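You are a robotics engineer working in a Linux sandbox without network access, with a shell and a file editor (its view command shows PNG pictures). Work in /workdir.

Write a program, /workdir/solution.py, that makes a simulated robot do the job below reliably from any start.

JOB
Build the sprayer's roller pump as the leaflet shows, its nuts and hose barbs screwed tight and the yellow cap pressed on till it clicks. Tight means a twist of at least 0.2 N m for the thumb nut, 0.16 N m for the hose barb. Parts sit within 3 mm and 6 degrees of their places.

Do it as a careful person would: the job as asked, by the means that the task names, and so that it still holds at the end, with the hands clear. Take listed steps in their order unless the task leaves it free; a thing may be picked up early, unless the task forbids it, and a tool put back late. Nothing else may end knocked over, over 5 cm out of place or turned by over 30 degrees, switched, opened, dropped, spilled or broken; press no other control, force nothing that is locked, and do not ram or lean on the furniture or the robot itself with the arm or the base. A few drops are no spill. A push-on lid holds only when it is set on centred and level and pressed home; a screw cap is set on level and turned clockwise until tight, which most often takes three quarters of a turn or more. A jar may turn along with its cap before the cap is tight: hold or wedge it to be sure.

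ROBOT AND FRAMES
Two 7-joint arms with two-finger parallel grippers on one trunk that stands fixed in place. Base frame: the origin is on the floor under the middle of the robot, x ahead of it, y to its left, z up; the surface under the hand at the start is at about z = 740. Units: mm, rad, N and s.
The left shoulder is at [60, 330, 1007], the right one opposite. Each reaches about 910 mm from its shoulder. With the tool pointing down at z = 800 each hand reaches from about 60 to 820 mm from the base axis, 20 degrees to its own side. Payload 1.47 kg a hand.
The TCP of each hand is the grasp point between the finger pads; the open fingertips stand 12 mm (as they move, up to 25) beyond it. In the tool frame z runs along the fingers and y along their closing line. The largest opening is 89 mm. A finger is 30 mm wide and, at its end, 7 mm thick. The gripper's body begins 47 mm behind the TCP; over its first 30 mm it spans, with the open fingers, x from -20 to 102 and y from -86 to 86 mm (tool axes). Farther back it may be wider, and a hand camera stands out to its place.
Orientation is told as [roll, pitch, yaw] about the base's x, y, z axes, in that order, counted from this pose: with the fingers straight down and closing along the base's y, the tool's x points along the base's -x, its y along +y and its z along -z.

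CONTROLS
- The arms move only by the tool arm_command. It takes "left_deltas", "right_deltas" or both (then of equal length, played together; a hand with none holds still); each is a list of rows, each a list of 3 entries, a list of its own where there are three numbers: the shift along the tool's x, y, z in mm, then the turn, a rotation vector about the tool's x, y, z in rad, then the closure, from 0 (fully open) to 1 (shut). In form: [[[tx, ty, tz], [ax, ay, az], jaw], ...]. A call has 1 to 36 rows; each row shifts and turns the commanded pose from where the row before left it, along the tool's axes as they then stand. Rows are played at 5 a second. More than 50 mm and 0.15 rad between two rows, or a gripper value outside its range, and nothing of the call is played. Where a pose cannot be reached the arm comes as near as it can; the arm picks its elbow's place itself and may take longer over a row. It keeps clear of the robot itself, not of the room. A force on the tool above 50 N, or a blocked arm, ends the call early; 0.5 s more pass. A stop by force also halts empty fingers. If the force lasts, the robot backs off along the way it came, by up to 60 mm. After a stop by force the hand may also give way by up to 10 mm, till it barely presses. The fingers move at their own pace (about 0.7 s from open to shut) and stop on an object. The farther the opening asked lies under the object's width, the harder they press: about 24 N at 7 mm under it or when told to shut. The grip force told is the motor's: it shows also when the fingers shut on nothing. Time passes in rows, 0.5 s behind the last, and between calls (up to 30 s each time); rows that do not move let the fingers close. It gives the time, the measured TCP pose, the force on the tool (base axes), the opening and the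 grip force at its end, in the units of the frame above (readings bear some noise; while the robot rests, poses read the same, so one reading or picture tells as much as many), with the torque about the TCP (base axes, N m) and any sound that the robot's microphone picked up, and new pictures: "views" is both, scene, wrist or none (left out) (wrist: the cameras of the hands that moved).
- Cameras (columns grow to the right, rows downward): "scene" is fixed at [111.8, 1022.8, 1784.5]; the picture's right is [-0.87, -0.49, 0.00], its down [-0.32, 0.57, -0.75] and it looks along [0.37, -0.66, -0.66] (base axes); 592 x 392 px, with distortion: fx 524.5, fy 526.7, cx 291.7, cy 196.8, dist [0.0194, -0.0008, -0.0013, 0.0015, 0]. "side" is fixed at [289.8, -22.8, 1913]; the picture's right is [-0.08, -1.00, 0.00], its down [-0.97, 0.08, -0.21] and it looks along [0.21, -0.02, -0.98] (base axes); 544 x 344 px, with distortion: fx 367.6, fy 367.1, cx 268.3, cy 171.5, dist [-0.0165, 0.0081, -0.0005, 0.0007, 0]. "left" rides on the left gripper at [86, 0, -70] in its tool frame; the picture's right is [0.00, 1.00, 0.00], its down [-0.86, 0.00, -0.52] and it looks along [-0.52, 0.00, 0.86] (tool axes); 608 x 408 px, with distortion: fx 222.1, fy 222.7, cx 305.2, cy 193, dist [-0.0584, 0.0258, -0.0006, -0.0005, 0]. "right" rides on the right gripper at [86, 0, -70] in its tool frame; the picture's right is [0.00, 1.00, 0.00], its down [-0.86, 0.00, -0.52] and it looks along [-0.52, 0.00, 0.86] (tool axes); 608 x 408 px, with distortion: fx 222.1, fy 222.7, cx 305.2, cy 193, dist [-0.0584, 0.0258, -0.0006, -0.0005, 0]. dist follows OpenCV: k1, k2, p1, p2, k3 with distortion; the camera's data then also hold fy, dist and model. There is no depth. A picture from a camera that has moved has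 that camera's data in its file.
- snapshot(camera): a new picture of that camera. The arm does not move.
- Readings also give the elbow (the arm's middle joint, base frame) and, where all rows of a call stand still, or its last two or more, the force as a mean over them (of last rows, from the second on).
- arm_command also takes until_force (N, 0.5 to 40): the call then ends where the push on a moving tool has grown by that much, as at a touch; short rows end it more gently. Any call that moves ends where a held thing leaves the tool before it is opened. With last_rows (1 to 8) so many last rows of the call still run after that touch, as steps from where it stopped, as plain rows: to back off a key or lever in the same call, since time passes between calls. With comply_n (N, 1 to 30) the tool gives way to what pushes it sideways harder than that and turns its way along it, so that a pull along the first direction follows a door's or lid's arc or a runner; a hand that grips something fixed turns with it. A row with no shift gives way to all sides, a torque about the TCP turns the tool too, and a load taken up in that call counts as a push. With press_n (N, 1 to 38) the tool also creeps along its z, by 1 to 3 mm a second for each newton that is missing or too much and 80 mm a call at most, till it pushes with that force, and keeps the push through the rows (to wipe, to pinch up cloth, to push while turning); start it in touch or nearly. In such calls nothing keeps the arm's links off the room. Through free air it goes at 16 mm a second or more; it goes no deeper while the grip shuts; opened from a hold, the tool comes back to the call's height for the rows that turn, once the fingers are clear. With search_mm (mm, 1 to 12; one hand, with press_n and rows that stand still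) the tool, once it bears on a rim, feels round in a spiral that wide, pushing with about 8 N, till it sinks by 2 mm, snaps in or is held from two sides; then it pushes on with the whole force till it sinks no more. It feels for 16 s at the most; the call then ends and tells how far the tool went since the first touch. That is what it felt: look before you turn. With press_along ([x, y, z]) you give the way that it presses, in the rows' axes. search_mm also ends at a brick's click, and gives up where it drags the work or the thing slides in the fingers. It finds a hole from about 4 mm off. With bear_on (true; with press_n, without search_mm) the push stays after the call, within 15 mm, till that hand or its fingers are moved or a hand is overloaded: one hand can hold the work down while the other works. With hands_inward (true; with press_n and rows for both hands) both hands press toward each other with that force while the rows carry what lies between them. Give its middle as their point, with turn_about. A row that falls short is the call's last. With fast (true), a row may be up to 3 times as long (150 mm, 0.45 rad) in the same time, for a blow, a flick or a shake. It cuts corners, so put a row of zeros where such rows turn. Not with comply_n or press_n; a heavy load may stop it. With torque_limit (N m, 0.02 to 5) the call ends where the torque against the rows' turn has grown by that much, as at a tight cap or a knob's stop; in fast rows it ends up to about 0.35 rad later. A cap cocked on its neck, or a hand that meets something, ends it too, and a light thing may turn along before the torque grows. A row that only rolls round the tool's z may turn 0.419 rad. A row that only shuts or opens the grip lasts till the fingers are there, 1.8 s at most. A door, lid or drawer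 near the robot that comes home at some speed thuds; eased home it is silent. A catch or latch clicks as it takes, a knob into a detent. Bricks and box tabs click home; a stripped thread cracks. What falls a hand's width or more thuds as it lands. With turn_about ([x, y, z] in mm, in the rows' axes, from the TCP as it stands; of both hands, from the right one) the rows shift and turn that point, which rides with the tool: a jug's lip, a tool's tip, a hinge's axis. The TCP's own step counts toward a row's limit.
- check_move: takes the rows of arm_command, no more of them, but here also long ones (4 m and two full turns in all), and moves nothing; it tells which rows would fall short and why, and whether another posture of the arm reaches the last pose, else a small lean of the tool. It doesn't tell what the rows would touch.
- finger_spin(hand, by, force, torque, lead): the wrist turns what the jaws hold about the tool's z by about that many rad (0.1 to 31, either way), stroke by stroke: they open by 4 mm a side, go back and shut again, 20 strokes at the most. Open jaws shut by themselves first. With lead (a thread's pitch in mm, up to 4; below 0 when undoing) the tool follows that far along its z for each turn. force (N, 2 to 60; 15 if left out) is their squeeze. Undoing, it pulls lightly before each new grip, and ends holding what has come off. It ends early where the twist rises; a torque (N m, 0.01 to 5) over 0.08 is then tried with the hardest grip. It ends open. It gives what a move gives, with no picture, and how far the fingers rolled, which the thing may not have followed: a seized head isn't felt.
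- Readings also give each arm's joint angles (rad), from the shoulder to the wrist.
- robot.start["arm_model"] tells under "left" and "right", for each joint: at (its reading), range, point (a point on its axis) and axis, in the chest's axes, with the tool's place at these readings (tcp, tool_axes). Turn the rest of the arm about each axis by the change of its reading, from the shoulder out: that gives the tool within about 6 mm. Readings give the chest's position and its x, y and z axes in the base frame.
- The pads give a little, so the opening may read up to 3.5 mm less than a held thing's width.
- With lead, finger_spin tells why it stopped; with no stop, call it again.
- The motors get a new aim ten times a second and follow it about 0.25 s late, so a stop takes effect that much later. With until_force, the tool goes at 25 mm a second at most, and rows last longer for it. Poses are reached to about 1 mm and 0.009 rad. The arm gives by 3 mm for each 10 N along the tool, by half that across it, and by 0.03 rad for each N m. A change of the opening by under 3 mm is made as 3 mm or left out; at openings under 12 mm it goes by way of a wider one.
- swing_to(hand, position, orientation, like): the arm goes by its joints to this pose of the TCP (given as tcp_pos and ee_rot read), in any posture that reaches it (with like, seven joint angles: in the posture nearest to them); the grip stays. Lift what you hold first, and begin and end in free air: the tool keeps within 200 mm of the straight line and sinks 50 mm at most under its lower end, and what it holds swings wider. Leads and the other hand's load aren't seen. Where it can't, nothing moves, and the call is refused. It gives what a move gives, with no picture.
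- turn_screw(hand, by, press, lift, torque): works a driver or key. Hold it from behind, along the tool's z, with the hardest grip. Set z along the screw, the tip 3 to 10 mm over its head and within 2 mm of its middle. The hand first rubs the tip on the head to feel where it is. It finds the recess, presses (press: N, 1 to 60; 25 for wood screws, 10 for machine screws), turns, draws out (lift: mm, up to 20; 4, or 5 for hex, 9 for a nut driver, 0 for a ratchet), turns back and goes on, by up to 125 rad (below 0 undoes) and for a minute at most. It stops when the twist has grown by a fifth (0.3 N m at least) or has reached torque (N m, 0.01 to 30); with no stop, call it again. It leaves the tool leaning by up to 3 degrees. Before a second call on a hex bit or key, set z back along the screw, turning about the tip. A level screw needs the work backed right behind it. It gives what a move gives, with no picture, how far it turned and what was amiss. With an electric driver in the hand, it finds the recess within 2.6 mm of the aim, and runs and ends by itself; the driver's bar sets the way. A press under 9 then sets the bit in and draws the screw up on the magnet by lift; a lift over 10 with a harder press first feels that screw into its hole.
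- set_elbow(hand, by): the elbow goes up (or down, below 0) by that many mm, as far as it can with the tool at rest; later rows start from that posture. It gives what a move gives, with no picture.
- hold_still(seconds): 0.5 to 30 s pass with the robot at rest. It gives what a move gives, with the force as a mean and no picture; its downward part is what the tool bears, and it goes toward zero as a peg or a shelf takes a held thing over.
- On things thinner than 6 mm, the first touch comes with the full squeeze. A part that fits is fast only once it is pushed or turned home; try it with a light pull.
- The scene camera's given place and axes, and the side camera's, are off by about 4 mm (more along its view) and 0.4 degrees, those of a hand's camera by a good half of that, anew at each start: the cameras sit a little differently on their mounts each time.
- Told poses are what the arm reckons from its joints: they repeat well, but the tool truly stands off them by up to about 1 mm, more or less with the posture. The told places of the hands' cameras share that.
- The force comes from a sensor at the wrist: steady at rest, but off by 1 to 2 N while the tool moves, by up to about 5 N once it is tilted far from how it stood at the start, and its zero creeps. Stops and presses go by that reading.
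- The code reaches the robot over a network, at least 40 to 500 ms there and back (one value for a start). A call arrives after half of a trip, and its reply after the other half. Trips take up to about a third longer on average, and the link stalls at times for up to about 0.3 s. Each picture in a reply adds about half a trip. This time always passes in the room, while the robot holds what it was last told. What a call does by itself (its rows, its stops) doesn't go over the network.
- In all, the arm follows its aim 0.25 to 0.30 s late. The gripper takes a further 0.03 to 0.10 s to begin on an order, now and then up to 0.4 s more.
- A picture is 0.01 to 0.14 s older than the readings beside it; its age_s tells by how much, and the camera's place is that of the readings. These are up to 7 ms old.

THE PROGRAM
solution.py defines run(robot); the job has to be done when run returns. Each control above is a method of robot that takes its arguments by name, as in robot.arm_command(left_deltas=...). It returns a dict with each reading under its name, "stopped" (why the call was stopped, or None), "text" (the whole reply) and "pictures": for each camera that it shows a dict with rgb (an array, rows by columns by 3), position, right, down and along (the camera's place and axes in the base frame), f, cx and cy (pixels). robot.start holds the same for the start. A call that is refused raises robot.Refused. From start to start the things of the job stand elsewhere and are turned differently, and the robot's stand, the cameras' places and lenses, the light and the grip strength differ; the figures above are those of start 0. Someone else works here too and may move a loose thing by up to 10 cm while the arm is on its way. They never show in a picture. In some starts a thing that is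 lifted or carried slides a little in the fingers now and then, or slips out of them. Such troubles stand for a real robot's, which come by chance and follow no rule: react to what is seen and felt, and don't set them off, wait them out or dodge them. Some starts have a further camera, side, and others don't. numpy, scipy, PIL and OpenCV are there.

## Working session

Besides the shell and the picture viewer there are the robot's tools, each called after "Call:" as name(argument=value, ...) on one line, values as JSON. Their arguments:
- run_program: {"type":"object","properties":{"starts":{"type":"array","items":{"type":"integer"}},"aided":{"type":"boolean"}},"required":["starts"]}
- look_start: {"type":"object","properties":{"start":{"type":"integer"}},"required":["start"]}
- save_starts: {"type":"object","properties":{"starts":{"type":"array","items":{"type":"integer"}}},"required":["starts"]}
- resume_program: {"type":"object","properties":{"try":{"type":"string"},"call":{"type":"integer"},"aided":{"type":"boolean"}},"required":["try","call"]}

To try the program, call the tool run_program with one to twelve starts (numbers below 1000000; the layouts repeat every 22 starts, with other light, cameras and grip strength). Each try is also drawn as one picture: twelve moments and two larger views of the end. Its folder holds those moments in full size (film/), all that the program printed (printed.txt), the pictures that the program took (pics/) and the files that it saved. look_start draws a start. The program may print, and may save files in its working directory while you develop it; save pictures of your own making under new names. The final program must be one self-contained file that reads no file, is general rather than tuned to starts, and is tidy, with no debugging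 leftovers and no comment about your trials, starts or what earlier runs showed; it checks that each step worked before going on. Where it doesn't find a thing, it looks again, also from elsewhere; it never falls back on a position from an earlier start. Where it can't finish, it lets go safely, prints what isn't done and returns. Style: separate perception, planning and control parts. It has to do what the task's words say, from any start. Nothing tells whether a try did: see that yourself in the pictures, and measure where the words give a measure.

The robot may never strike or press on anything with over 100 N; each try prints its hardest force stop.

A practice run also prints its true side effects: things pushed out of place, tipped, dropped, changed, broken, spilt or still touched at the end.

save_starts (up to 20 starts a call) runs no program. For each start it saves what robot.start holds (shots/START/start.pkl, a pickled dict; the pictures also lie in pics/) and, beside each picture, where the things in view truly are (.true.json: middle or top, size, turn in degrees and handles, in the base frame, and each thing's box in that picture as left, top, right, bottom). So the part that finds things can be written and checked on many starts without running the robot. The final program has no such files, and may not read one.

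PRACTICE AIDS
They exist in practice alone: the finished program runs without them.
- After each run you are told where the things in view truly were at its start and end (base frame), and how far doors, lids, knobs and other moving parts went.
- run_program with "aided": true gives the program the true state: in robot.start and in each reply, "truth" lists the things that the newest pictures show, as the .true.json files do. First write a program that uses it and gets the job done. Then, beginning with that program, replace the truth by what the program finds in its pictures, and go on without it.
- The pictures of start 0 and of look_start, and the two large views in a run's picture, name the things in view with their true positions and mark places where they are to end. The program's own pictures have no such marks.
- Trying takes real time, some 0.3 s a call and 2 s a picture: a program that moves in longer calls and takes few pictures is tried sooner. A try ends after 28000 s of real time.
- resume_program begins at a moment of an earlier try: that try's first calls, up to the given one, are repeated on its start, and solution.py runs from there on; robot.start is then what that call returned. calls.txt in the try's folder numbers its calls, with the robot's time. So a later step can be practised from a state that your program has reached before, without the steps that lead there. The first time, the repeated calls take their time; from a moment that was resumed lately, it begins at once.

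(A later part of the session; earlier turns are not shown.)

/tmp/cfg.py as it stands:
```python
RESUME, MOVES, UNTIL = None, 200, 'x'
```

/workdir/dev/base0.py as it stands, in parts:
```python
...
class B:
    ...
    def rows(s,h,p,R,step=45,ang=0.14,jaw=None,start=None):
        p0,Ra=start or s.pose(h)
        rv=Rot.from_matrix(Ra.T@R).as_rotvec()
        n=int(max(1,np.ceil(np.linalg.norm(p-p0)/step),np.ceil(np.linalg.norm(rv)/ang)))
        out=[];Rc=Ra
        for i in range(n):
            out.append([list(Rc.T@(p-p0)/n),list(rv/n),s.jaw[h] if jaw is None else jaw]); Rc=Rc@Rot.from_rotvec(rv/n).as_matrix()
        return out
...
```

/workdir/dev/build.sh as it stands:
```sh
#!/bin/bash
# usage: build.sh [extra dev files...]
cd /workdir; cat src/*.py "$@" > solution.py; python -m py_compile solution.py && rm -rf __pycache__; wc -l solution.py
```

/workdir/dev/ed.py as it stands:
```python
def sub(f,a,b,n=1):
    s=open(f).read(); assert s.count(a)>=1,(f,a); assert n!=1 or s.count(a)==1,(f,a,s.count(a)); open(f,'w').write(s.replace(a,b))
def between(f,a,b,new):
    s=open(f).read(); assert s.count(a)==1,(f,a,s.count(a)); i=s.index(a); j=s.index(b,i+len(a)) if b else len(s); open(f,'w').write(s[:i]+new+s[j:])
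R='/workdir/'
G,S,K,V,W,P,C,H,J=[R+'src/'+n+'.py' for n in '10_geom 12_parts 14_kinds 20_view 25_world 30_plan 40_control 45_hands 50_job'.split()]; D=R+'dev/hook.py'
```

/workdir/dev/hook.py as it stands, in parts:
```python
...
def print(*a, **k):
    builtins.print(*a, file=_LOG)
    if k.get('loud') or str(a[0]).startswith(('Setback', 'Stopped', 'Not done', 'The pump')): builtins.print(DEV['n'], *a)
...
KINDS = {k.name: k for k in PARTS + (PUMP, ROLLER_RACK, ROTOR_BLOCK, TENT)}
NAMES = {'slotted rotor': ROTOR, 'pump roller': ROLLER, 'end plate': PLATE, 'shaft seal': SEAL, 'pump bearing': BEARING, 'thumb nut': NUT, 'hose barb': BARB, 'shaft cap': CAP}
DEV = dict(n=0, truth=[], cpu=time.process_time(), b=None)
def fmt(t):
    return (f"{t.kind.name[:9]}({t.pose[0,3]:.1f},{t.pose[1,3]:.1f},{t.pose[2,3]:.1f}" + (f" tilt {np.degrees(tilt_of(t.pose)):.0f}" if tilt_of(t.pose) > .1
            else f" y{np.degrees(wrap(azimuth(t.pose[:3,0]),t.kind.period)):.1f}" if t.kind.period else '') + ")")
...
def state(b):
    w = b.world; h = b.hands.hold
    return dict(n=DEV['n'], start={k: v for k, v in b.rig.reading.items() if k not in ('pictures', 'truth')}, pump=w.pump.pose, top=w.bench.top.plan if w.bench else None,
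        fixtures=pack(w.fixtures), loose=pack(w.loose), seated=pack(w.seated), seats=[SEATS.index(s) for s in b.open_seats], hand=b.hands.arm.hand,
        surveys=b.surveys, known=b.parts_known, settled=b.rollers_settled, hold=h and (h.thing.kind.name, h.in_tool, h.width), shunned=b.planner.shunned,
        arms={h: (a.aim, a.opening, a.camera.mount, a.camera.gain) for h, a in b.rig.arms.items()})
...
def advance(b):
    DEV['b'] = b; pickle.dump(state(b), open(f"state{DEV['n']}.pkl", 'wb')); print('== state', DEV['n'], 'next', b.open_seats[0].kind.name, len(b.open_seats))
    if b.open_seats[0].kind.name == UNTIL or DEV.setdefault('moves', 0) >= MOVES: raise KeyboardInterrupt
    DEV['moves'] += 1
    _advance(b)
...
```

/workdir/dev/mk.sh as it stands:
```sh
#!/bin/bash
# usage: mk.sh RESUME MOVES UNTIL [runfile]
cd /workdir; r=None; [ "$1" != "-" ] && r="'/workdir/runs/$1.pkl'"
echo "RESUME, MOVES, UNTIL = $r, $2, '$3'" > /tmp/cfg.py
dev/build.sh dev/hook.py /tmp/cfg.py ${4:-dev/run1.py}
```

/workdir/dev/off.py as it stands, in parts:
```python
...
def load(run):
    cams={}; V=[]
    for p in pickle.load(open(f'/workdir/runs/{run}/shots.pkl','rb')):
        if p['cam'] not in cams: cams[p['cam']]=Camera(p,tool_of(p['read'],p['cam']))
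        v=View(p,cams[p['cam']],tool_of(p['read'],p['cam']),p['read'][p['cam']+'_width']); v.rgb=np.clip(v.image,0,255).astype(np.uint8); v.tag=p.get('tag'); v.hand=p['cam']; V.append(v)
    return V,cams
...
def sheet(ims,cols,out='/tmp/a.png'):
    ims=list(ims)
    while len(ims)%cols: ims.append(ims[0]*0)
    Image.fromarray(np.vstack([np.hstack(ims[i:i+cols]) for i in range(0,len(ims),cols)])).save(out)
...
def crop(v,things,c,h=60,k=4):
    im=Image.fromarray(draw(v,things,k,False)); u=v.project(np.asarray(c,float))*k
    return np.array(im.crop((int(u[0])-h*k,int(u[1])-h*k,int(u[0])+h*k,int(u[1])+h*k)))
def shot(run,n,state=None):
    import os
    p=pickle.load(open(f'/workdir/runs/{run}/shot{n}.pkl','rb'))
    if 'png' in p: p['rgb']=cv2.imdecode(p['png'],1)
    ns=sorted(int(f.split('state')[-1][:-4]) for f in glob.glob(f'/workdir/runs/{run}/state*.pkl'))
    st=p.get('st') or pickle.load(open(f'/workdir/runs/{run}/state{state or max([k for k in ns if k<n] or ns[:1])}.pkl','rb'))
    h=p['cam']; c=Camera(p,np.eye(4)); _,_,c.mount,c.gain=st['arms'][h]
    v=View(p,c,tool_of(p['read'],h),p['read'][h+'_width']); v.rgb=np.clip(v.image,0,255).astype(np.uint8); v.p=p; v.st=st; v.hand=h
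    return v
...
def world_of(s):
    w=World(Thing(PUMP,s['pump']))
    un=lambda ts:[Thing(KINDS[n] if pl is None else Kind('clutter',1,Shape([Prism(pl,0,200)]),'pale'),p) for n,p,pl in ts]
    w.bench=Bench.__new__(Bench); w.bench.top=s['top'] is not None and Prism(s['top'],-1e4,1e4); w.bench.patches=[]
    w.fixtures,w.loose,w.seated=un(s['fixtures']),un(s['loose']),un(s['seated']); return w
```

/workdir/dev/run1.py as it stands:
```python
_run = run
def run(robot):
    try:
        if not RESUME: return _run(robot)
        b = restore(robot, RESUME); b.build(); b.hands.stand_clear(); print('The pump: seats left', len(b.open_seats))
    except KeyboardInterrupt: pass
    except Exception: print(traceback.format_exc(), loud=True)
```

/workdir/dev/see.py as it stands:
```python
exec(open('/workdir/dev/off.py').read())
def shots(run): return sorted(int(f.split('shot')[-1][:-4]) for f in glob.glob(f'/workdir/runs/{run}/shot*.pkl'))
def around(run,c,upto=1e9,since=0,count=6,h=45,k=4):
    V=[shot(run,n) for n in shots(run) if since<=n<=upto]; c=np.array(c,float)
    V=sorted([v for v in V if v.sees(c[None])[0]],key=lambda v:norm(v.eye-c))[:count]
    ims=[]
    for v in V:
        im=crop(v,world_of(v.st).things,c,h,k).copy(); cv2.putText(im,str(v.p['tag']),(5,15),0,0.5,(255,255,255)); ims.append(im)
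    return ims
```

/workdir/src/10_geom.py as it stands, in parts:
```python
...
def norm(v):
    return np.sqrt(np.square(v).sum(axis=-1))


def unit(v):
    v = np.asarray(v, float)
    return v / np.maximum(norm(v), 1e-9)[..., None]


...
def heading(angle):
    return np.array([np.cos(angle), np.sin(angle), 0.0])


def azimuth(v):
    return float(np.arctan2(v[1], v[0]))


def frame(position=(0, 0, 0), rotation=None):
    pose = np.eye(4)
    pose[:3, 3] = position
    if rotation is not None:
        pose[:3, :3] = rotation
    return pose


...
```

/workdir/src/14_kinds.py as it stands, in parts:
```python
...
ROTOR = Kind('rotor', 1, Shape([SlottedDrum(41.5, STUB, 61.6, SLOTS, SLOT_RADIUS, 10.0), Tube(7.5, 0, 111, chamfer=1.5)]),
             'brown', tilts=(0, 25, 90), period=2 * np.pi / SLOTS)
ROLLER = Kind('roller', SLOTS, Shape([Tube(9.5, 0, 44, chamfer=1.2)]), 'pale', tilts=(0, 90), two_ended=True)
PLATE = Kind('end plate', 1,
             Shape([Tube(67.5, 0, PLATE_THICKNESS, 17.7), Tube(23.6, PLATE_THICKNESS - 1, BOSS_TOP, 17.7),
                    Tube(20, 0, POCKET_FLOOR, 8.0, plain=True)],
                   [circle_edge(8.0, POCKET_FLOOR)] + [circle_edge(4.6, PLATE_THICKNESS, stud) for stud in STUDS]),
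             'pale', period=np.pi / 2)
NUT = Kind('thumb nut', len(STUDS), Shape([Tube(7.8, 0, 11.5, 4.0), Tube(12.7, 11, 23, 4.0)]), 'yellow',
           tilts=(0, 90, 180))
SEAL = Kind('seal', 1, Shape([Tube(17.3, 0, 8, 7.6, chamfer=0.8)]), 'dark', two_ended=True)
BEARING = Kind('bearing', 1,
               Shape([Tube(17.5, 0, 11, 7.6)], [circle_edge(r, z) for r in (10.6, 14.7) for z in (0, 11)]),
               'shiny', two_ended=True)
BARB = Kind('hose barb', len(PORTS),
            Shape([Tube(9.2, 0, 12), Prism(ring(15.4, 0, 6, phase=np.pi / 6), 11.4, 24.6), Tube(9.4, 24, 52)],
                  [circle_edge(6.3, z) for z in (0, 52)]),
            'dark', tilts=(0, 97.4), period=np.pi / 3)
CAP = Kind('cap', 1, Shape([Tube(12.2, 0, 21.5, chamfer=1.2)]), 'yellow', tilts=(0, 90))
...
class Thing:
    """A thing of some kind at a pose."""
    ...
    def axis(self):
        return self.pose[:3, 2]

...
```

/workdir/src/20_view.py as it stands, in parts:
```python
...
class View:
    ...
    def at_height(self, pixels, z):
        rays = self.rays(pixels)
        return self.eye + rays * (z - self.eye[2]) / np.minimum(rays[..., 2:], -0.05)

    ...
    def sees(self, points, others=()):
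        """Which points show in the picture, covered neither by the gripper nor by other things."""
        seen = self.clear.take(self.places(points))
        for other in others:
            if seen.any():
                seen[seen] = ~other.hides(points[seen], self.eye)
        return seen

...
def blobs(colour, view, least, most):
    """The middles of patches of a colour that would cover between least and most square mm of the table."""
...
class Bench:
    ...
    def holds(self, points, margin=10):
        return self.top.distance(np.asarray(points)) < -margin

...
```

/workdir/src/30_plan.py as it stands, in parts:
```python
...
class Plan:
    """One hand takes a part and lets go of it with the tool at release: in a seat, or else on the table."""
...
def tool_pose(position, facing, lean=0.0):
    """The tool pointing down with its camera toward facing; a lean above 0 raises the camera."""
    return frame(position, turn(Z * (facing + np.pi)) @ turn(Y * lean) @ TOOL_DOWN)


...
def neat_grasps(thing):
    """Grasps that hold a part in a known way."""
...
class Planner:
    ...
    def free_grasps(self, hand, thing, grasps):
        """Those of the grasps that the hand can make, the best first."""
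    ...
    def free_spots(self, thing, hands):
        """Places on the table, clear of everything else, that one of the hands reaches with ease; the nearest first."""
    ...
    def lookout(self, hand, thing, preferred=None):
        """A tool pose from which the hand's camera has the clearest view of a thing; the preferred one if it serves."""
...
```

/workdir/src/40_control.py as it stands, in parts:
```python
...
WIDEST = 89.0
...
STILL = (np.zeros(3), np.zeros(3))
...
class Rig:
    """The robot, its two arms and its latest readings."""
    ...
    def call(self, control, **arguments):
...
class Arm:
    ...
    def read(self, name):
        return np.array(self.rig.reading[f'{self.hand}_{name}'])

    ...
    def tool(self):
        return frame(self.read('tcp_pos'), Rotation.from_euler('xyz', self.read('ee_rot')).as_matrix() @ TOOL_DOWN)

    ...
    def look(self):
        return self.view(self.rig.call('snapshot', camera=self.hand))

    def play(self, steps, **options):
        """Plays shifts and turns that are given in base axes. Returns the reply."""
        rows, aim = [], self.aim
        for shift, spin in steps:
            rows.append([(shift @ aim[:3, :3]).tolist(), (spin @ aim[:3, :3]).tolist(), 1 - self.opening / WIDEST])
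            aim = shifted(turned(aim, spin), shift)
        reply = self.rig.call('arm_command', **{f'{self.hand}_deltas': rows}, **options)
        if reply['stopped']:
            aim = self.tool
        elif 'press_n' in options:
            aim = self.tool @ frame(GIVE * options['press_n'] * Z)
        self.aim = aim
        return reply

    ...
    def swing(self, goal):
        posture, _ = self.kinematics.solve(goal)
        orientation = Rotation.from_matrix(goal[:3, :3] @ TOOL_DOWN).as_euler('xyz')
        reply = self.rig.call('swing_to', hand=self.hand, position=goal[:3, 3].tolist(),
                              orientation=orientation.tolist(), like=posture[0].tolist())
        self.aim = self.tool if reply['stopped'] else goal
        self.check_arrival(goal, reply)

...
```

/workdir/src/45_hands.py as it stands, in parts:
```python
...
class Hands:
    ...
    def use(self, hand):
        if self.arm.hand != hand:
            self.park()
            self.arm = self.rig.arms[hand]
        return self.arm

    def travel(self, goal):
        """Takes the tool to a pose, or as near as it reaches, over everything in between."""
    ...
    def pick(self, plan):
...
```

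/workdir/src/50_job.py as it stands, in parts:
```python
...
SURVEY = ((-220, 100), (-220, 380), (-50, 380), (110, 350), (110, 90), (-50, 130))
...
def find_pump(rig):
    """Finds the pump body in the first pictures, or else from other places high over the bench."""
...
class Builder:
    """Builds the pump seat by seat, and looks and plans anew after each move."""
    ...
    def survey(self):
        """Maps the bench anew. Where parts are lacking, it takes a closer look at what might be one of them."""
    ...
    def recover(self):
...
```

```bash
cd /workdir && cat > dev/x7.py <<'E'
def fling(b, rng, target, height, lean):
    arm = b.hands.arm
    bearing = azimuth(target - arm.kinematics.shoulder); way = heading(rng.uniform(0, 6.28))
    b.hands.travel(tool_pose(target - 110 * way + (height + 35) * Z, bearing + rng.uniform(-1, 1), lean))
    v = rng.choice([10, 30, 45]); rows = []; aim = arm.aim; w = b.hands.hold.width
    for i in range(4):
        rows.append([((way * v) @ aim[:3, :3]).tolist(), [0, 0, 0], 1 - (arm.opening if i < 2 else w + 30) / WIDEST])
    b.rig.call('arm_command', **{f'{arm.hand}_deltas': rows}); arm.opening = w + 30; b.hands.hold = None
    arm.play([STILL] * 3); arm.aim = arm.tool
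def run(robot):
    try:
        rig = Rig(robot); b = Builder(rig, find_pump(rig)); DEV['b'] = b; b.survey(); w, P = b.world, b.planner
        rng = np.random.default_rng(int(rig.arms['left'].tool[0, 3] * 10))
        todo = [t for k in (CAP, NUT, BARB, SEAL, BEARING, ROLLER) for t in [t for t in w.loose if t.kind is k][:(1 if k is ROLLER else 4)]]
        used = []
        for t in todo:
            for hand in sorted(rig.arms, key=lambda h: norm(t.middle - P.arms[h].shoulder)):
                g = next(P.free_grasps(hand, t, neat_grasps(t)), None)
                if g: break
            if not g: continue
            try:
                b.hands.pick(Plan(hand, t, g, g.tool, 0))
                spots, _ = P.free_spots(t, [hand]); spots = [s for s in spots if all(norm(s - u) > 70 for u in used)]
                s = spots[rng.integers(min(len(spots), 25))]; used.append(s)
                fling(b, rng, s, rng.uniform(65, 170), rng.choice([0, 0, 0.5, 0.9]))
                print('   # flung', t.kind.name, s)
            except Setback as e:
                print('Setback', e); b.recover()
        pickle.dump(state(b), open(f"state{DEV['n']}.pkl", 'wb')); n0 = DEV['n']
        b.survey(); pickle.dump(state(b), open(f"state{DEV['n']}.pkl", 'wb'))
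        seen = []
        for n in range(n0, DEV['n'] + 1):
            if os.path.exists(f'shot{n}.pkl'):
                for t in pickle.load(open(f'shot{n}.pkl', 'rb'))['truth']:
                    if not any(o['name'] == t['name'] and norm(np.subtract(o['centre'], t['centre'])) < 3 for o in seen): seen.append(t)
        print('   # SURVEY', n0, DEV['n'], [(t['name'], t['centre'], t['tilt']) for t in seen if t['name'] != 'pump roller' or t['tilt'] > 5], loud=True)
        spots = [np.array(t['centre']) for t in seen if NAMES[t['name']] not in (ROTOR, PLATE) and (t['name'] != 'pump roller' or t['tilt'] > 5)]
        spots += [t.middle for t in w.loose + w.doubtful if t.kind in (CAP, BARB) and all(norm(t.middle - s) > 15 for s in spots)]
        for c in sorted(spots, key=lambda c: -c[1] if b.hands.arm.hand == 'left' else c[1]):
            try:
                arm = b.hands.use('left' if c[1] > 0 else 'right'); th = Thing(CAP, frame(c - 10 * Z))
                for f in (0, 1.8):
                    b.hands.travel(P.lookout(arm.hand, th, tool_pose(c + 85 * Z, azimuth(c - arm.kinematics.shoulder) + f + rng.uniform(-1, 1)))); arm.look()
            except Setback as e: print('Setback', e)
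    except Exception: print(traceback.format_exc(), loud=True)
E
python - <<'E'
exec(open('/workdir/dev/ed.py').read())
sub(C,"""        self.aim = self.tool if reply['stopped'] else goal
""","""        if reply['stopped']:
            self.play([STILL] * 2)
        self.aim = self.tool if reply['stopped'] else goal
""")
E
dev/mk.sh - 200 x dev/x7.py
```

```text
2201 solution.py
```

Call:
run_program(starts=[29,30,31,32,34], aided=true)

```text
start 29: the program ran to its end; ended at 437 s after 230 calls; force stops 0; side effects: none; picture: runs/026_start29/film.png
truly, at the start (base frame, mm): slotted rotor middle [700.0, -99.0, 795.0], turned -80.0 degrees; pump roller middle [696.0, -416.0, 762.0], turned -122.0 degrees; pump roller middle [401.0, 4.0, 762.0], turned 105.0 degrees; pump roller middle [676.0, -312.0, 762.0], turned 6.0 degrees; pump roller middle [708.0, -203.0, 762.0], turned 124.0 degrees; pump roller middle [556.0, -400.0, 762.0], turned -68.0 degrees; pump roller middle [645.0, -182.0, 762.0], turned 160.0 degrees; pump roller middle [800.0, -302.0, 762.0], turned -13.0 degrees; pump roller middle [358.0, -232.0, 762.0], turned 28.0 degrees; end plate middle [728.0, 309.0, 752.0], turned -15.0 degrees; shaft seal middle [466.0, 363.0, 744.0], turned 129.0 degrees; pump bearing middle [446.0, 261.0, 745.0], turned -66.0 degrees; thumb nut middle [489.0, -46.0, 751.0], turned 170.0 degrees; thumb nut middle [688.0, -261.0, 751.0], turned 55.0 degrees; thumb nut middle [737.0, -285.0, 751.0], turned -5.0 degrees; thumb nut middle [782.0, -346.0, 751.0], turned -90.0 degrees
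truly, at the end (base frame, mm): slotted rotor middle [700.0, -99.0, 795.0], turned -80.0 degrees; pump roller middle [696.0, -416.0, 762.0], turned -122.0 degrees; pump roller middle [401.0, 4.0, 762.0], turned 105.0 degrees; pump roller middle [676.0, -312.0, 762.0], turned 6.0 degrees; pump roller middle [649.0, -471.0, 750.0], turned 51.0 degrees; pump roller middle [556.0, -400.0, 762.0], turned -68.0 degrees; pump roller middle [645.0, -182.0, 762.0], turned 160.0 degrees; pump roller middle [800.0, -302.0, 762.0], turned -13.0 degrees; pump roller middle [358.0, -232.0, 762.0], turned 28.0 degrees; end plate middle [728.0, 309.0, 752.0], turned -15.0 degrees; shaft seal middle [447.0, 557.0, 744.0], turned 99.0 degrees; pump bearing middle [499.0, 120.0, 745.0], turned -12.0 degrees; thumb nut middle [357.0, 197.0, 751.0], turned -168.0 degrees; thumb nut middle [498.0, -151.0, 751.0], turned -35.0 degrees; thumb nut middle [564.0, -446.0, 752.0], turned -8.0 degrees; thumb nut middle [410.0, -124.0, 751.0], turned 60.0 degrees
177    # SURVEY 134 177 [('slotted rotor', [700.0, -99.0, 795.0], 0), ('pump roller', [649.0, -471.0, 750.0], 90), ('end plate', [728.0, 309.0, 752.0], 0), ('shaft seal', [447.0, 557.0, 744.0], 0), ('pump bearing', [499.0, 120.0, 745.0], 180), ('thumb nut', [357.0, 197.0, 751.0], 180), ('thumb nut', [498.0, -151.0, 751.0], 180), ('thumb nut', [564.0, -446.0, 752.0], 66), ('thumb nut', [410.0, -124.0, 751.0], 180)]

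start 30: the program ran to its end; ended at 31 s after 22 calls; force stops 0; side effects: none; picture: runs/026_start30/film.png
truly, at the start (base frame, mm): slotted rotor middle [384.0, 197.0, 795.0], turned -128.0 degrees; pump roller middle [485.0, 49.0, 762.0], turned -53.0 degrees; pump roller middle [848.0, -21.0, 762.0], turned 105.0 degrees; pump roller middle [764.0, -97.0, 762.0], turned 133.0 degrees; pump roller middle [655.0, -66.0, 762.0], turned 179.0 degrees; pump roller middle [691.0, 303.0, 762.0], turned 80.0 degrees; pump roller middle [418.0, -20.0, 762.0], turned 72.0 degrees; pump roller middle [378.0, -14.0, 762.0], turned 35.0 degrees; pump roller middle [407.0, -145.0, 762.0], turned -165.0 degrees; end plate middle [540.0, 624.0, 752.0], turned -156.0 degrees; shaft seal middle [481.0, 273.0, 744.0], turned 167.0 degrees; pump bearing middle [808.0, 578.0, 745.0], turned 89.0 degrees; thumb nut middle [722.0, 177.0, 751.0], turned 178.0 degrees; thumb nut middle [558.0, -235.0, 751.0], turned -94.0 degrees; thumb nut middle [784.0, -28.0, 751.0], turned 0.0 degrees; thumb nut middle [489.0, 115.0, 751.0], turned 149.0 degrees
truly, at the end (base frame, mm): slotted rotor middle [384.0, 197.0, 795.0], turned -128.0 degrees; pump roller middle [485.0, 49.0, 762.0], turned -53.0 degrees; pump roller middle [848.0, -21.0, 762.0], turned 105.0 degrees; pump roller middle [764.0, -97.0, 762.0], turned 133.0 degrees; pump roller middle [655.0, -66.0, 762.0], turned 179.0 degrees; pump roller middle [691.0, 303.0, 762.0], turned 80.0 degrees; pump roller middle [418.0, -20.0, 762.0], turned 72.0 degrees; pump roller middle [378.0, -14.0, 762.0], turned 35.0 degrees; pump roller middle [407.0, -145.0, 762.0], turned -165.0 degrees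; end plate middle [540.0, 624.0, 752.0], turned -156.0 degrees; shaft seal middle [481.0, 273.0, 744.0], turned 167.0 degrees; pump bearing middle [808.0, 578.0, 745.0], turned 89.0 degrees; thumb nut middle [722.0, 177.0, 751.0], turned 178.0 degrees; thumb nut middle [558.0, -235.0, 751.0], turned -94.0 degrees; thumb nut middle [784.0, -28.0, 751.0], turned 0.0 degrees; thumb nut middle [489.0, 115.0, 751.0], turned 149.0 degrees
22 Traceback (most recent call last):
  File "solution.py", line 2168, in run
    rig = Rig(robot); b = Builder(rig, find_pump(rig)); DEV['b'] = b; b.survey(); w, P = b.world, b.planner
                                                                      ~~~~~~~~^^
  File "solution.py", line 1834, in survey
    views = [view for hand in order for view in self.look_round(hands.use(hand))]
                                                                ~~~~~~~~~^^^^^^
  File "solution.py", line 1660, in use
    self.park()
    ~~~~~~~~~^^
  File "solution.py", line 1656, in park
    self.travel(tool_pose([330, side * 480, 1020], np.pi + side * (np.pi / 2 + 0.5)))
    ~~~~~~~~~~~^^^^^^^^^^^^^^^^^^^^^^^^^^^^^^^^^^^^^^^^^^^^^^^^^^^^^^^^^^^^^^^^^^^^^^
  File "solution.py", line 1673, in travel
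    arm.swing(pose)
    ~~~~~~~~~^^^^^^
  File "solution.py", line 1566, in swing
    reply = self.rig.call('swing_to', hand=self.hand, position=goal[:3, 3].tolist(),
                          orientation=orientation.tolist(), like=posture[0].tolist())
  File "solution.py", line 2088, in call
    try: r = _call(self, control, **a)
             ~~~~~^^^^^^^^^^^^^^^^^^^^
  File "solution.py", line 1487, in call
    raise Setback(f'{control} was refused: {refusal}') from None
<run_path>.Setback: swing_to was refused: it found no way there; nothing moved

start 31: the program ran to its end; ended at 393 s after 231 calls; force stops 0; side effects: none; picture: runs/026_start31/film.png
truly, at the start (base frame, mm): slotted rotor middle [674.0, 255.0, 795.0], turned 180.0 degrees; pump roller middle [478.0, -190.0, 762.0], turned -93.0 degrees; pump roller middle [481.0, 228.0, 762.0], turned 28.0 degrees; pump roller middle [759.0, 135.0, 762.0], turned -112.0 degrees; pump roller middle [668.0, -237.0, 762.0], turned 6.0 degrees; pump roller middle [541.0, -284.0, 762.0], turned 137.0 degrees; pump roller middle [766.0, -253.0, 762.0], turned -154.0 degrees; pump roller middle [612.0, -376.0, 762.0], turned -101.0 degrees; pump roller middle [751.0, 55.0, 762.0], turned 87.0 degrees; end plate middle [588.0, 565.0, 752.0], turned -36.0 degrees; shaft seal middle [431.0, 368.0, 744.0], turned 40.0 degrees; pump bearing middle [781.0, 387.0, 745.0], turned -39.0 degrees; thumb nut middle [672.0, -83.0, 751.0], turned 7.0 degrees; thumb nut middle [472.0, 21.0, 751.0], turned -168.0 degrees; thumb nut middle [383.0, 22.0, 751.0], turned -94.0 degrees; thumb nut middle [692.0, -35.0, 751.0], turned -162.0 degrees
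truly, at the end (base frame, mm): 
205    # SURVEY 162 205 []

start 32: the program ran to its end; ended at 426 s after 200 calls; force stops 0; side effects: none; picture: runs/026_start32/film.png
truly, at the start (base frame, mm): slotted rotor middle [450.0, 224.0, 792.0], turned 135.0 degrees; pump roller middle [484.0, -70.0, 762.0], turned 21.0 degrees; pump roller middle [482.0, -265.0, 762.0], turned 146.0 degrees; pump roller middle [466.0, 94.0, 762.0], turned 22.0 degrees; pump roller middle [757.0, -130.0, 762.0], turned -173.0 degrees; pump roller middle [794.0, -252.0, 762.0], turned 72.0 degrees; pump roller middle [642.0, -327.0, 762.0], turned 150.0 degrees; pump roller middle [761.0, -77.0, 762.0], turned 83.0 degrees; pump roller middle [443.0, -161.0, 762.0], turned -103.0 degrees; end plate middle [497.0, 403.0, 752.0], turned -73.0 degrees; shaft seal middle [891.0, 258.0, 744.0], turned 123.0 degrees; pump bearing middle [727.0, 192.0, 745.0], turned 43.0 degrees; thumb nut middle [750.0, -440.0, 751.0], turned -116.0 degrees; thumb nut middle [717.0, -275.0, 751.0], turned 83.0 degrees; thumb nut middle [739.0, -386.0, 751.0], turned 21.0 degrees; thumb nut middle [713.0, -180.0, 751.0], turned 164.0 degrees
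truly, at the end (base frame, mm): 
179    # SURVEY 136 179 []

start 34: the program ran to its end; ended at 373 s after 216 calls; force stops 0; side effects: none; picture: runs/026_start34/film.png
truly, at the start (base frame, mm): slotted rotor middle [357.0, 215.0, 792.0], turned 103.0 degrees; pump roller middle [729.0, 146.0, 762.0], turned -25.0 degrees; pump roller middle [395.0, -123.0, 762.0], turned 24.0 degrees; pump roller middle [484.0, -341.0, 762.0], turned 11.0 degrees; pump roller middle [476.0, -24.0, 762.0], turned -81.0 degrees; pump roller middle [598.0, -407.0, 762.0], turned 68.0 degrees; pump roller middle [732.0, -29.0, 762.0], turned 161.0 degrees; pump roller middle [780.0, -139.0, 762.0], turned 178.0 degrees; pump roller middle [724.0, -289.0, 762.0], turned 110.0 degrees; end plate middle [711.0, 579.0, 752.0], turned -20.0 degrees; shaft seal middle [733.0, 260.0, 744.0], turned -172.0 degrees; pump bearing middle [620.0, 316.0, 745.0], turned 38.0 degrees; thumb nut middle [747.0, 86.0, 751.0], turned -7.0 degrees; thumb nut middle [451.0, 98.0, 751.0], turned -168.0 degrees; thumb nut middle [574.0, -324.0, 751.0], turned 71.0 degrees; thumb nut middle [693.0, -138.0, 751.0], turned 10.0 degrees
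truly, at the end (base frame, mm): 
45 Setback the cap is not where it was
195    # SURVEY 152 195 []
```

```bash
cd /workdir && tail -n 25 runs/026_start30/log.txt | head -n 6 | cut -c1-420; grep -n "REFUSED" runs/025_start23/log.txt | cut -c1-420; grep -B4 REFUSED runs/025_start23/log.txt | head -4 | cut -c1-200;  grep -n "flung\|heard" runs/026_start3[124]/log.txt | cut -c1-250 | head -50; grep "# map" runs/026_start*/log.txt | sed 's/.*lack/lack/'
```

```text
  File "solution.py", line 2168, in run
    rig = Rig(robot); b = Builder(rig, find_pump(rig)); DEV['b'] = b; b.survey(); w, P = b.world, b.planner
                                                                      ~~~~~~~~^^
  File "solution.py", line 1834, in survey
    views = [view for hand in order for view in self.look_round(hands.use(hand))]
                                                                ~~~~~~~~~^^^^^^
761:687 REFUSED swing_to was refused: it found no way there; nothing moved {'hand': 'right', 'position': [674.786491422498, -224.84609544509954, 908.4910384509146], 'orientation': [1.1102230246251565e-16, 1.0910983526821032, -1.3341354294482848], 'like': [-0.1703002813169064, 0.9348668581637668, 0.0, 1.0857664462620586, 0.961538824475761, 1.6870441010544839, -2.1580941813952004]}
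683 r arm_c 8 {'until_force': 4.0} t1216 [ 726.6 -210.7  771.9] F [-0.2 -0.6  1.4] w 33.1 g 0.0 tw 0.01  
684 r arm_c 1  t1217 [ 726.6 -210.6  772.3] F [-0.1 -0.3  2.4] w 19.6 g 20.3 tw 0.02  
685 r arm_c 5  t1219 [ 726.7 -210.3  802.2] F [-0.3 -0.4  1.4] w 19.6 g 20.3 tw 0.02  
686 r arm_c 5  t1221 [ 726.6 -210.1  892.6] F [-0.5 -0.4  1.3] w 19.6 g 20.8 tw 0.01  
runs/026_start31/log.txt:35:54 l arm_c 4  t97 [399.4 497.5 884.7] F [-0.1  0.1 -0.1] w 54.0 g 0.1 tw 0.00 {'heard': 'thud'} 
runs/026_start31/log.txt:37:   # flung cap [390. 495. 740.]
runs/026_start31/log.txt:48:66 r arm_c 4  t118 [ 695.6 -134.6  907. ] F [0. 0. 0.] w 54.8 g 0.0 tw 0.02 {'heard': 'thud'} 
runs/026_start31/log.txt:50:   # flung thumb nut [ 670. -170.  740.]
runs/026_start31/log.txt:61:78 l arm_c 4  t139 [469.7 -63.1 902. ] F [-0.1  0.2 -0.1] w 55.6 g 0.0 tw -0.00 {'heard': 'thud'} 
runs/026_start31/log.txt:63:   # flung thumb nut [460. -65. 740.]
runs/026_start31/log.txt:75:   # flung thumb nut [425.  40. 740.]
runs/026_start31/log.txt:86:101 r arm_c 4  t176 [381.5 -95.6 917.4] F [-1.2 -0.6 -0.1] w 55.6 g 0.2 tw 0.02 {'heard': 'thud'} 
runs/026_start31/log.txt:88:   # flung thumb nut [ 390. -100.  740.]
runs/026_start31/log.txt:99:113 r arm_c 4  t195 [343.6 246.  864.2] F [-1.2 -0.7 -0.4] w 48.4 g 0.0 tw 0.01 {'heard': 'thud'} 
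runs/026_start31/log.txt:101:   # flung hose barb [320. 180. 740.]
runs/026_start31/log.txt:112:125 l arm_c 4  t216 [400.  149.8 902.5] F [-0.3  0.1  0.3] w 48.8 g 0.0 tw 0.00 {'heard': 'thud'} 
runs/026_start31/log.txt:114:   # flung hose barb [390. 145. 740.]
runs/026_start31/log.txt:124:136 l arm_c 4  t233 [530.  279.4 940. ] F [-0.1  0.2  0.2] w 64.8 g 0.0 tw 0.00 {'heard': 'thud'} 
runs/026_start31/log.txt:126:   # flung seal [460. 285. 740.]
runs/026_start31/log.txt:139:   # flung bearing [670. 460. 740.]
runs/026_start31/log.txt:151:161 l arm_c 4  t271 [398.2 -84.  925.1] F [-0.1  0.1  0. ] w 48.8 g 0.0 tw 0.00 {'heard': 'thud'} 
runs/026_start31/log.txt:153:   # flung roller [355. -30. 740.]
runs/026_start32/log.txt:34:54 l arm_c 4  t139 [380.   39.  940.8] F [0.3 0.6 0.4] w 54.8 g 0.0 tw -0.00 {'heard': 'thud'} 
runs/026_start32/log.txt:36:   # flung cap [390.  40. 740.]
runs/026_start32/log.txt:47:66 r arm_c 4  t164 [ 536.  -415.5  893.5] F [ 0.  -0.7  0.3] w 54.8 g 0.1 tw -0.00 {'heard': 'thud'} 
runs/026_start32/log.txt:49:   # flung thumb nut [ 530. -485.  740.]
runs/026_start32/log.txt:60:77 r arm_c 4  t182 [ 631.  -405.5  915.5] F [-0.1 -0.4  0.1] w 55.2 g 0.0 tw -0.01 {'heard': 'thud'} 
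runs/026_start32/log.txt:62:   # flung thumb nut [ 635. -415.  740.]
runs/026_start32/log.txt:72:88 r arm_c 4  t201 [ 635.1 -460.   896.8] F [-0.6 -0.9 -0.1] w 55.5 g 0.1 tw 0.00 {'heard': 'thud'} 
runs/026_start32/log.txt:74:   # flung thumb nut [ 670. -520.  740.]
runs/026_start32/log.txt:84:99 r arm_c 4  t220 [ 525.5 -425.2  913.3] F [ 0.2 -0.1  0. ] w 55.5 g 0.0 tw 0.01 {'heard': 'thud'} 
runs/026_start32/log.txt:86:   # flung thumb nut [ 460. -450.  740.]
runs/026_start32/log.txt:99:   # flung hose barb [460.   5. 740.]
runs/026_start32/log.txt:110:123 l arm_c 4  t264 [533.4 299.2 922.7] F [0.5 0.2 0.4] w 64.8 g 0.0 tw -0.00 {'heard': 'thud'} 
runs/026_start32/log.txt:112:   # flung bearing [600. 320. 740.]
runs/026_start32/log.txt:123:135 r arm_c 4  t287 [314.8 100.8 881.7] F [-0.1  0.2  0. ] w 48.8 g 0.2 tw 0.00 {'heard': 'thud'} 
runs/026_start32/log.txt:125:   # flung roller [320. 110. 740.]
runs/026_start34/log.txt:39:57 r arm_c 4  t112 [ 739.  -348.4  871.6] F [-0.3 -0.4 -0.5] w 55.6 g 0.1 tw -0.01 {'heard': 'thud'} 
runs/026_start34/log.txt:41:   # flung thumb nut [ 670. -345.  740.]
runs/026_start34/log.txt:52:68 r arm_c 4  t130 [ 676.5 -198.6  859.3] F [-0.6 -0.3  0. ] w 54.9 g 0.0 tw -0.00 {'heard': 'thud'} 
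runs/026_start34/log.txt:54:   # flung thumb nut [ 670. -205.  740.]
runs/026_start34/log.txt:65:80 l arm_c 4  t150 [328.7 -35.1 932.1] F [-0.3  0.2  0.1] w 55.2 g 0.0 tw -0.00 {'heard': 'thud'} 
runs/026_start34/log.txt:67:   # flung thumb nut [320. -30. 740.]
runs/026_start34/log.txt:81:   # flung thumb nut [565. 285. 740.]
runs/026_start34/log.txt:92:105 r arm_c 4  t189 [489.5  14.  920.1] F [-0.2  0.1 -0.3] w 48.4 g 0.1 tw -0.00 {'heard': 'thud'} 
runs/026_start34/log.txt:94:   # flung hose barb [425.  40. 740.]
runs/026_start34/log.txt:104:116 r arm_c 4  t206 [414.5 175.2 935.5] F [ 0.2 -0.1 -0.5] w 49.1 g 0.2 tw 0.01 {'heard': 'thud'} 
runs/026_start34/log.txt:106:   # flung hose barb [390. 110. 740.]
runs/026_start34/log.txt:119:   # flung seal [565. 390. 740.]
runs/026_start34/log.txt:131:   # flung bearing [600. 460. 740.]
runs/026_start34/log.txt:144:   # flung roller [ 530. -380.  740.]
lack {}
lack {'thumb nut': 3}
lack {}
lack {'thumb nut': 2}
lack {'rotor': 1}
lack {'thumb nut': 1}
lack {}
lack {'thumb nut': 1}
```

View /workdir/runs/026_start31/film.png

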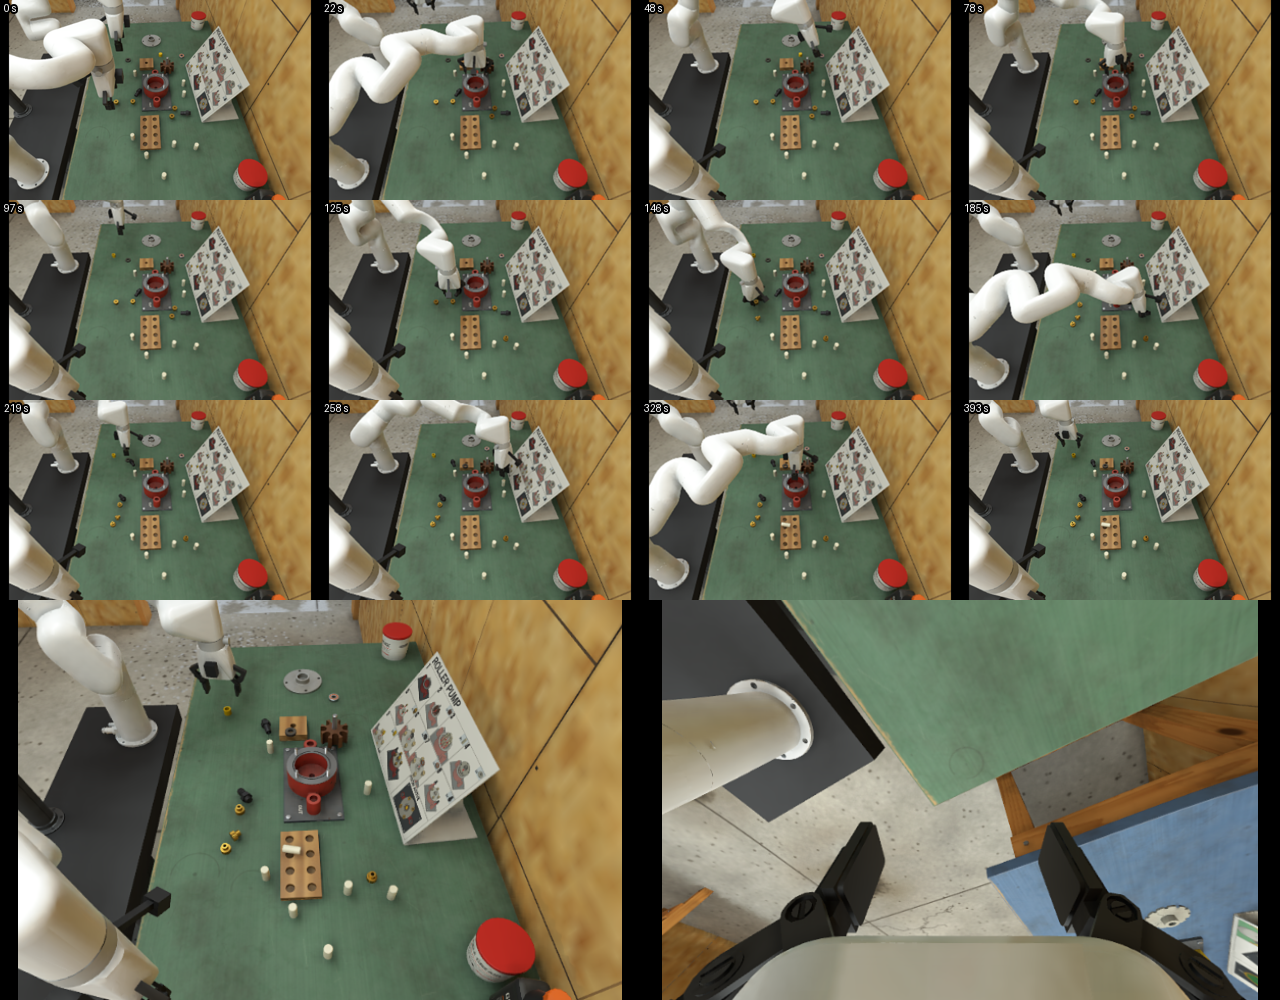

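```bash
cd /workdir && cat > dev/drops.py <<'E'
exec(open('/workdir/dev/see.py').read())
RUNS={'026_start29':(134,177),'026_start31':(162,205),'026_start32':(136,179),'026_start34':(152,195)}
def views(run,a,b): return [shot(run,n) for n in shots(run) if a<n<=b]
E
cat > /tmp/t3.py <<'E'
exec(open('/workdir/dev/drops.py').read())
ims=[]
for run,(a,b) in RUNS.items():
    V=views(run,a,b); st=pickle.load(open(f'/workdir/runs/{run}/state{b}.pkl','rb')); w=world_of(st)
    print(run,[fmt(t) for t in w.loose if t.kind not in (ROTOR,PLATE) and (t.kind is not ROLLER or t.axis[2]<.9)])
    A=V+views(run,b,1e9)
    spots=[]
    for v in V:
        for px in blobs('yellow',v,30,1500):
            s=v.at_height(px,752)
            if w.bench.holds(s) and s[0]<820 and unit(v.eye-s)[2]>.75 and all(norm(s-o)>25 for o in spots): spots.append(s)
    for s in spots:
        v=min([v for v in A if v.sees(s[None])[0]],key=lambda v:norm(v.eye-s)/unit(v.eye-s)[2]**2)
        h=int(22*222/norm(v.eye-s)*1.2); im=cv2.resize(crop(v,w.things,s,h,5),(190,190)); cv2.putText(im,f"{run[-2:]} {v.p['tag']} {s[0]:.0f},{s[1]:.0f}",(3,12),0,0.42,(255,255,255)); ims.append(im)
sheet(ims,7)
E
python /tmp/t3.py
```

```text
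026_start29 ['roller(631.0,-457.4,749.3 tilt 90)', 'cap(751.9,428.9,752.2 tilt 90)', 'thumb (410.2,-124.2,763.2 tilt 180)', 'bearin(499.0,120.1,739.7)', 'seal(446.2,556.8,740.0)', 'hose b(760.8,16.3,756.0 tilt 96)', 'hose b(847.3,-382.7,756.0 tilt 97)']
026_start31 ['roller(518.8,-124.3,764.8 tilt 90)', 'cap(336.4,408.4,740.5)', 'thumb (728.6,-204.2,740.0)', 'thumb (402.7,9.2,740.4)', 'bearin(689.3,463.3,740.1)', 'hose b(458.5,352.4,756.6 tilt 97)', 'seal(542.3,281.8,764.3)', 'hose b(428.9,32.7,756.9 tilt 98)']
026_start32 ['roller(365.6,184.0,749.5 tilt 90)', 'cap(446.7,25.3,739.7)', 'thumb (522.5,-425.7,739.8)', 'thumb (528.9,-495.7,739.3)', 'thumb (583.8,-485.6,739.9)', 'bearin(522.1,304.0,740.3)', 'seal(890.8,259.1,740.0)', 'hose b(266.2,36.6,756.5 tilt 97)', 'hose b(713.1,-24.9,756.3 tilt 98)']
026_start34 ['roller(486.8,-374.5,749.6 tilt 90)', 'cap(582.0,471.8,739.7)', 'thumb (574.0,276.6,740.3)', 'thumb (743.5,-312.2,740.0)', 'thumb (622.2,-213.8,740.1)', 'bearin(604.3,369.1,740.1)', 'seal(536.8,421.8,740.5)', 'hose b(358.4,149.6,756.7 tilt 97)', 'hose b(522.4,153.6,757.1 tilt 98)']
```

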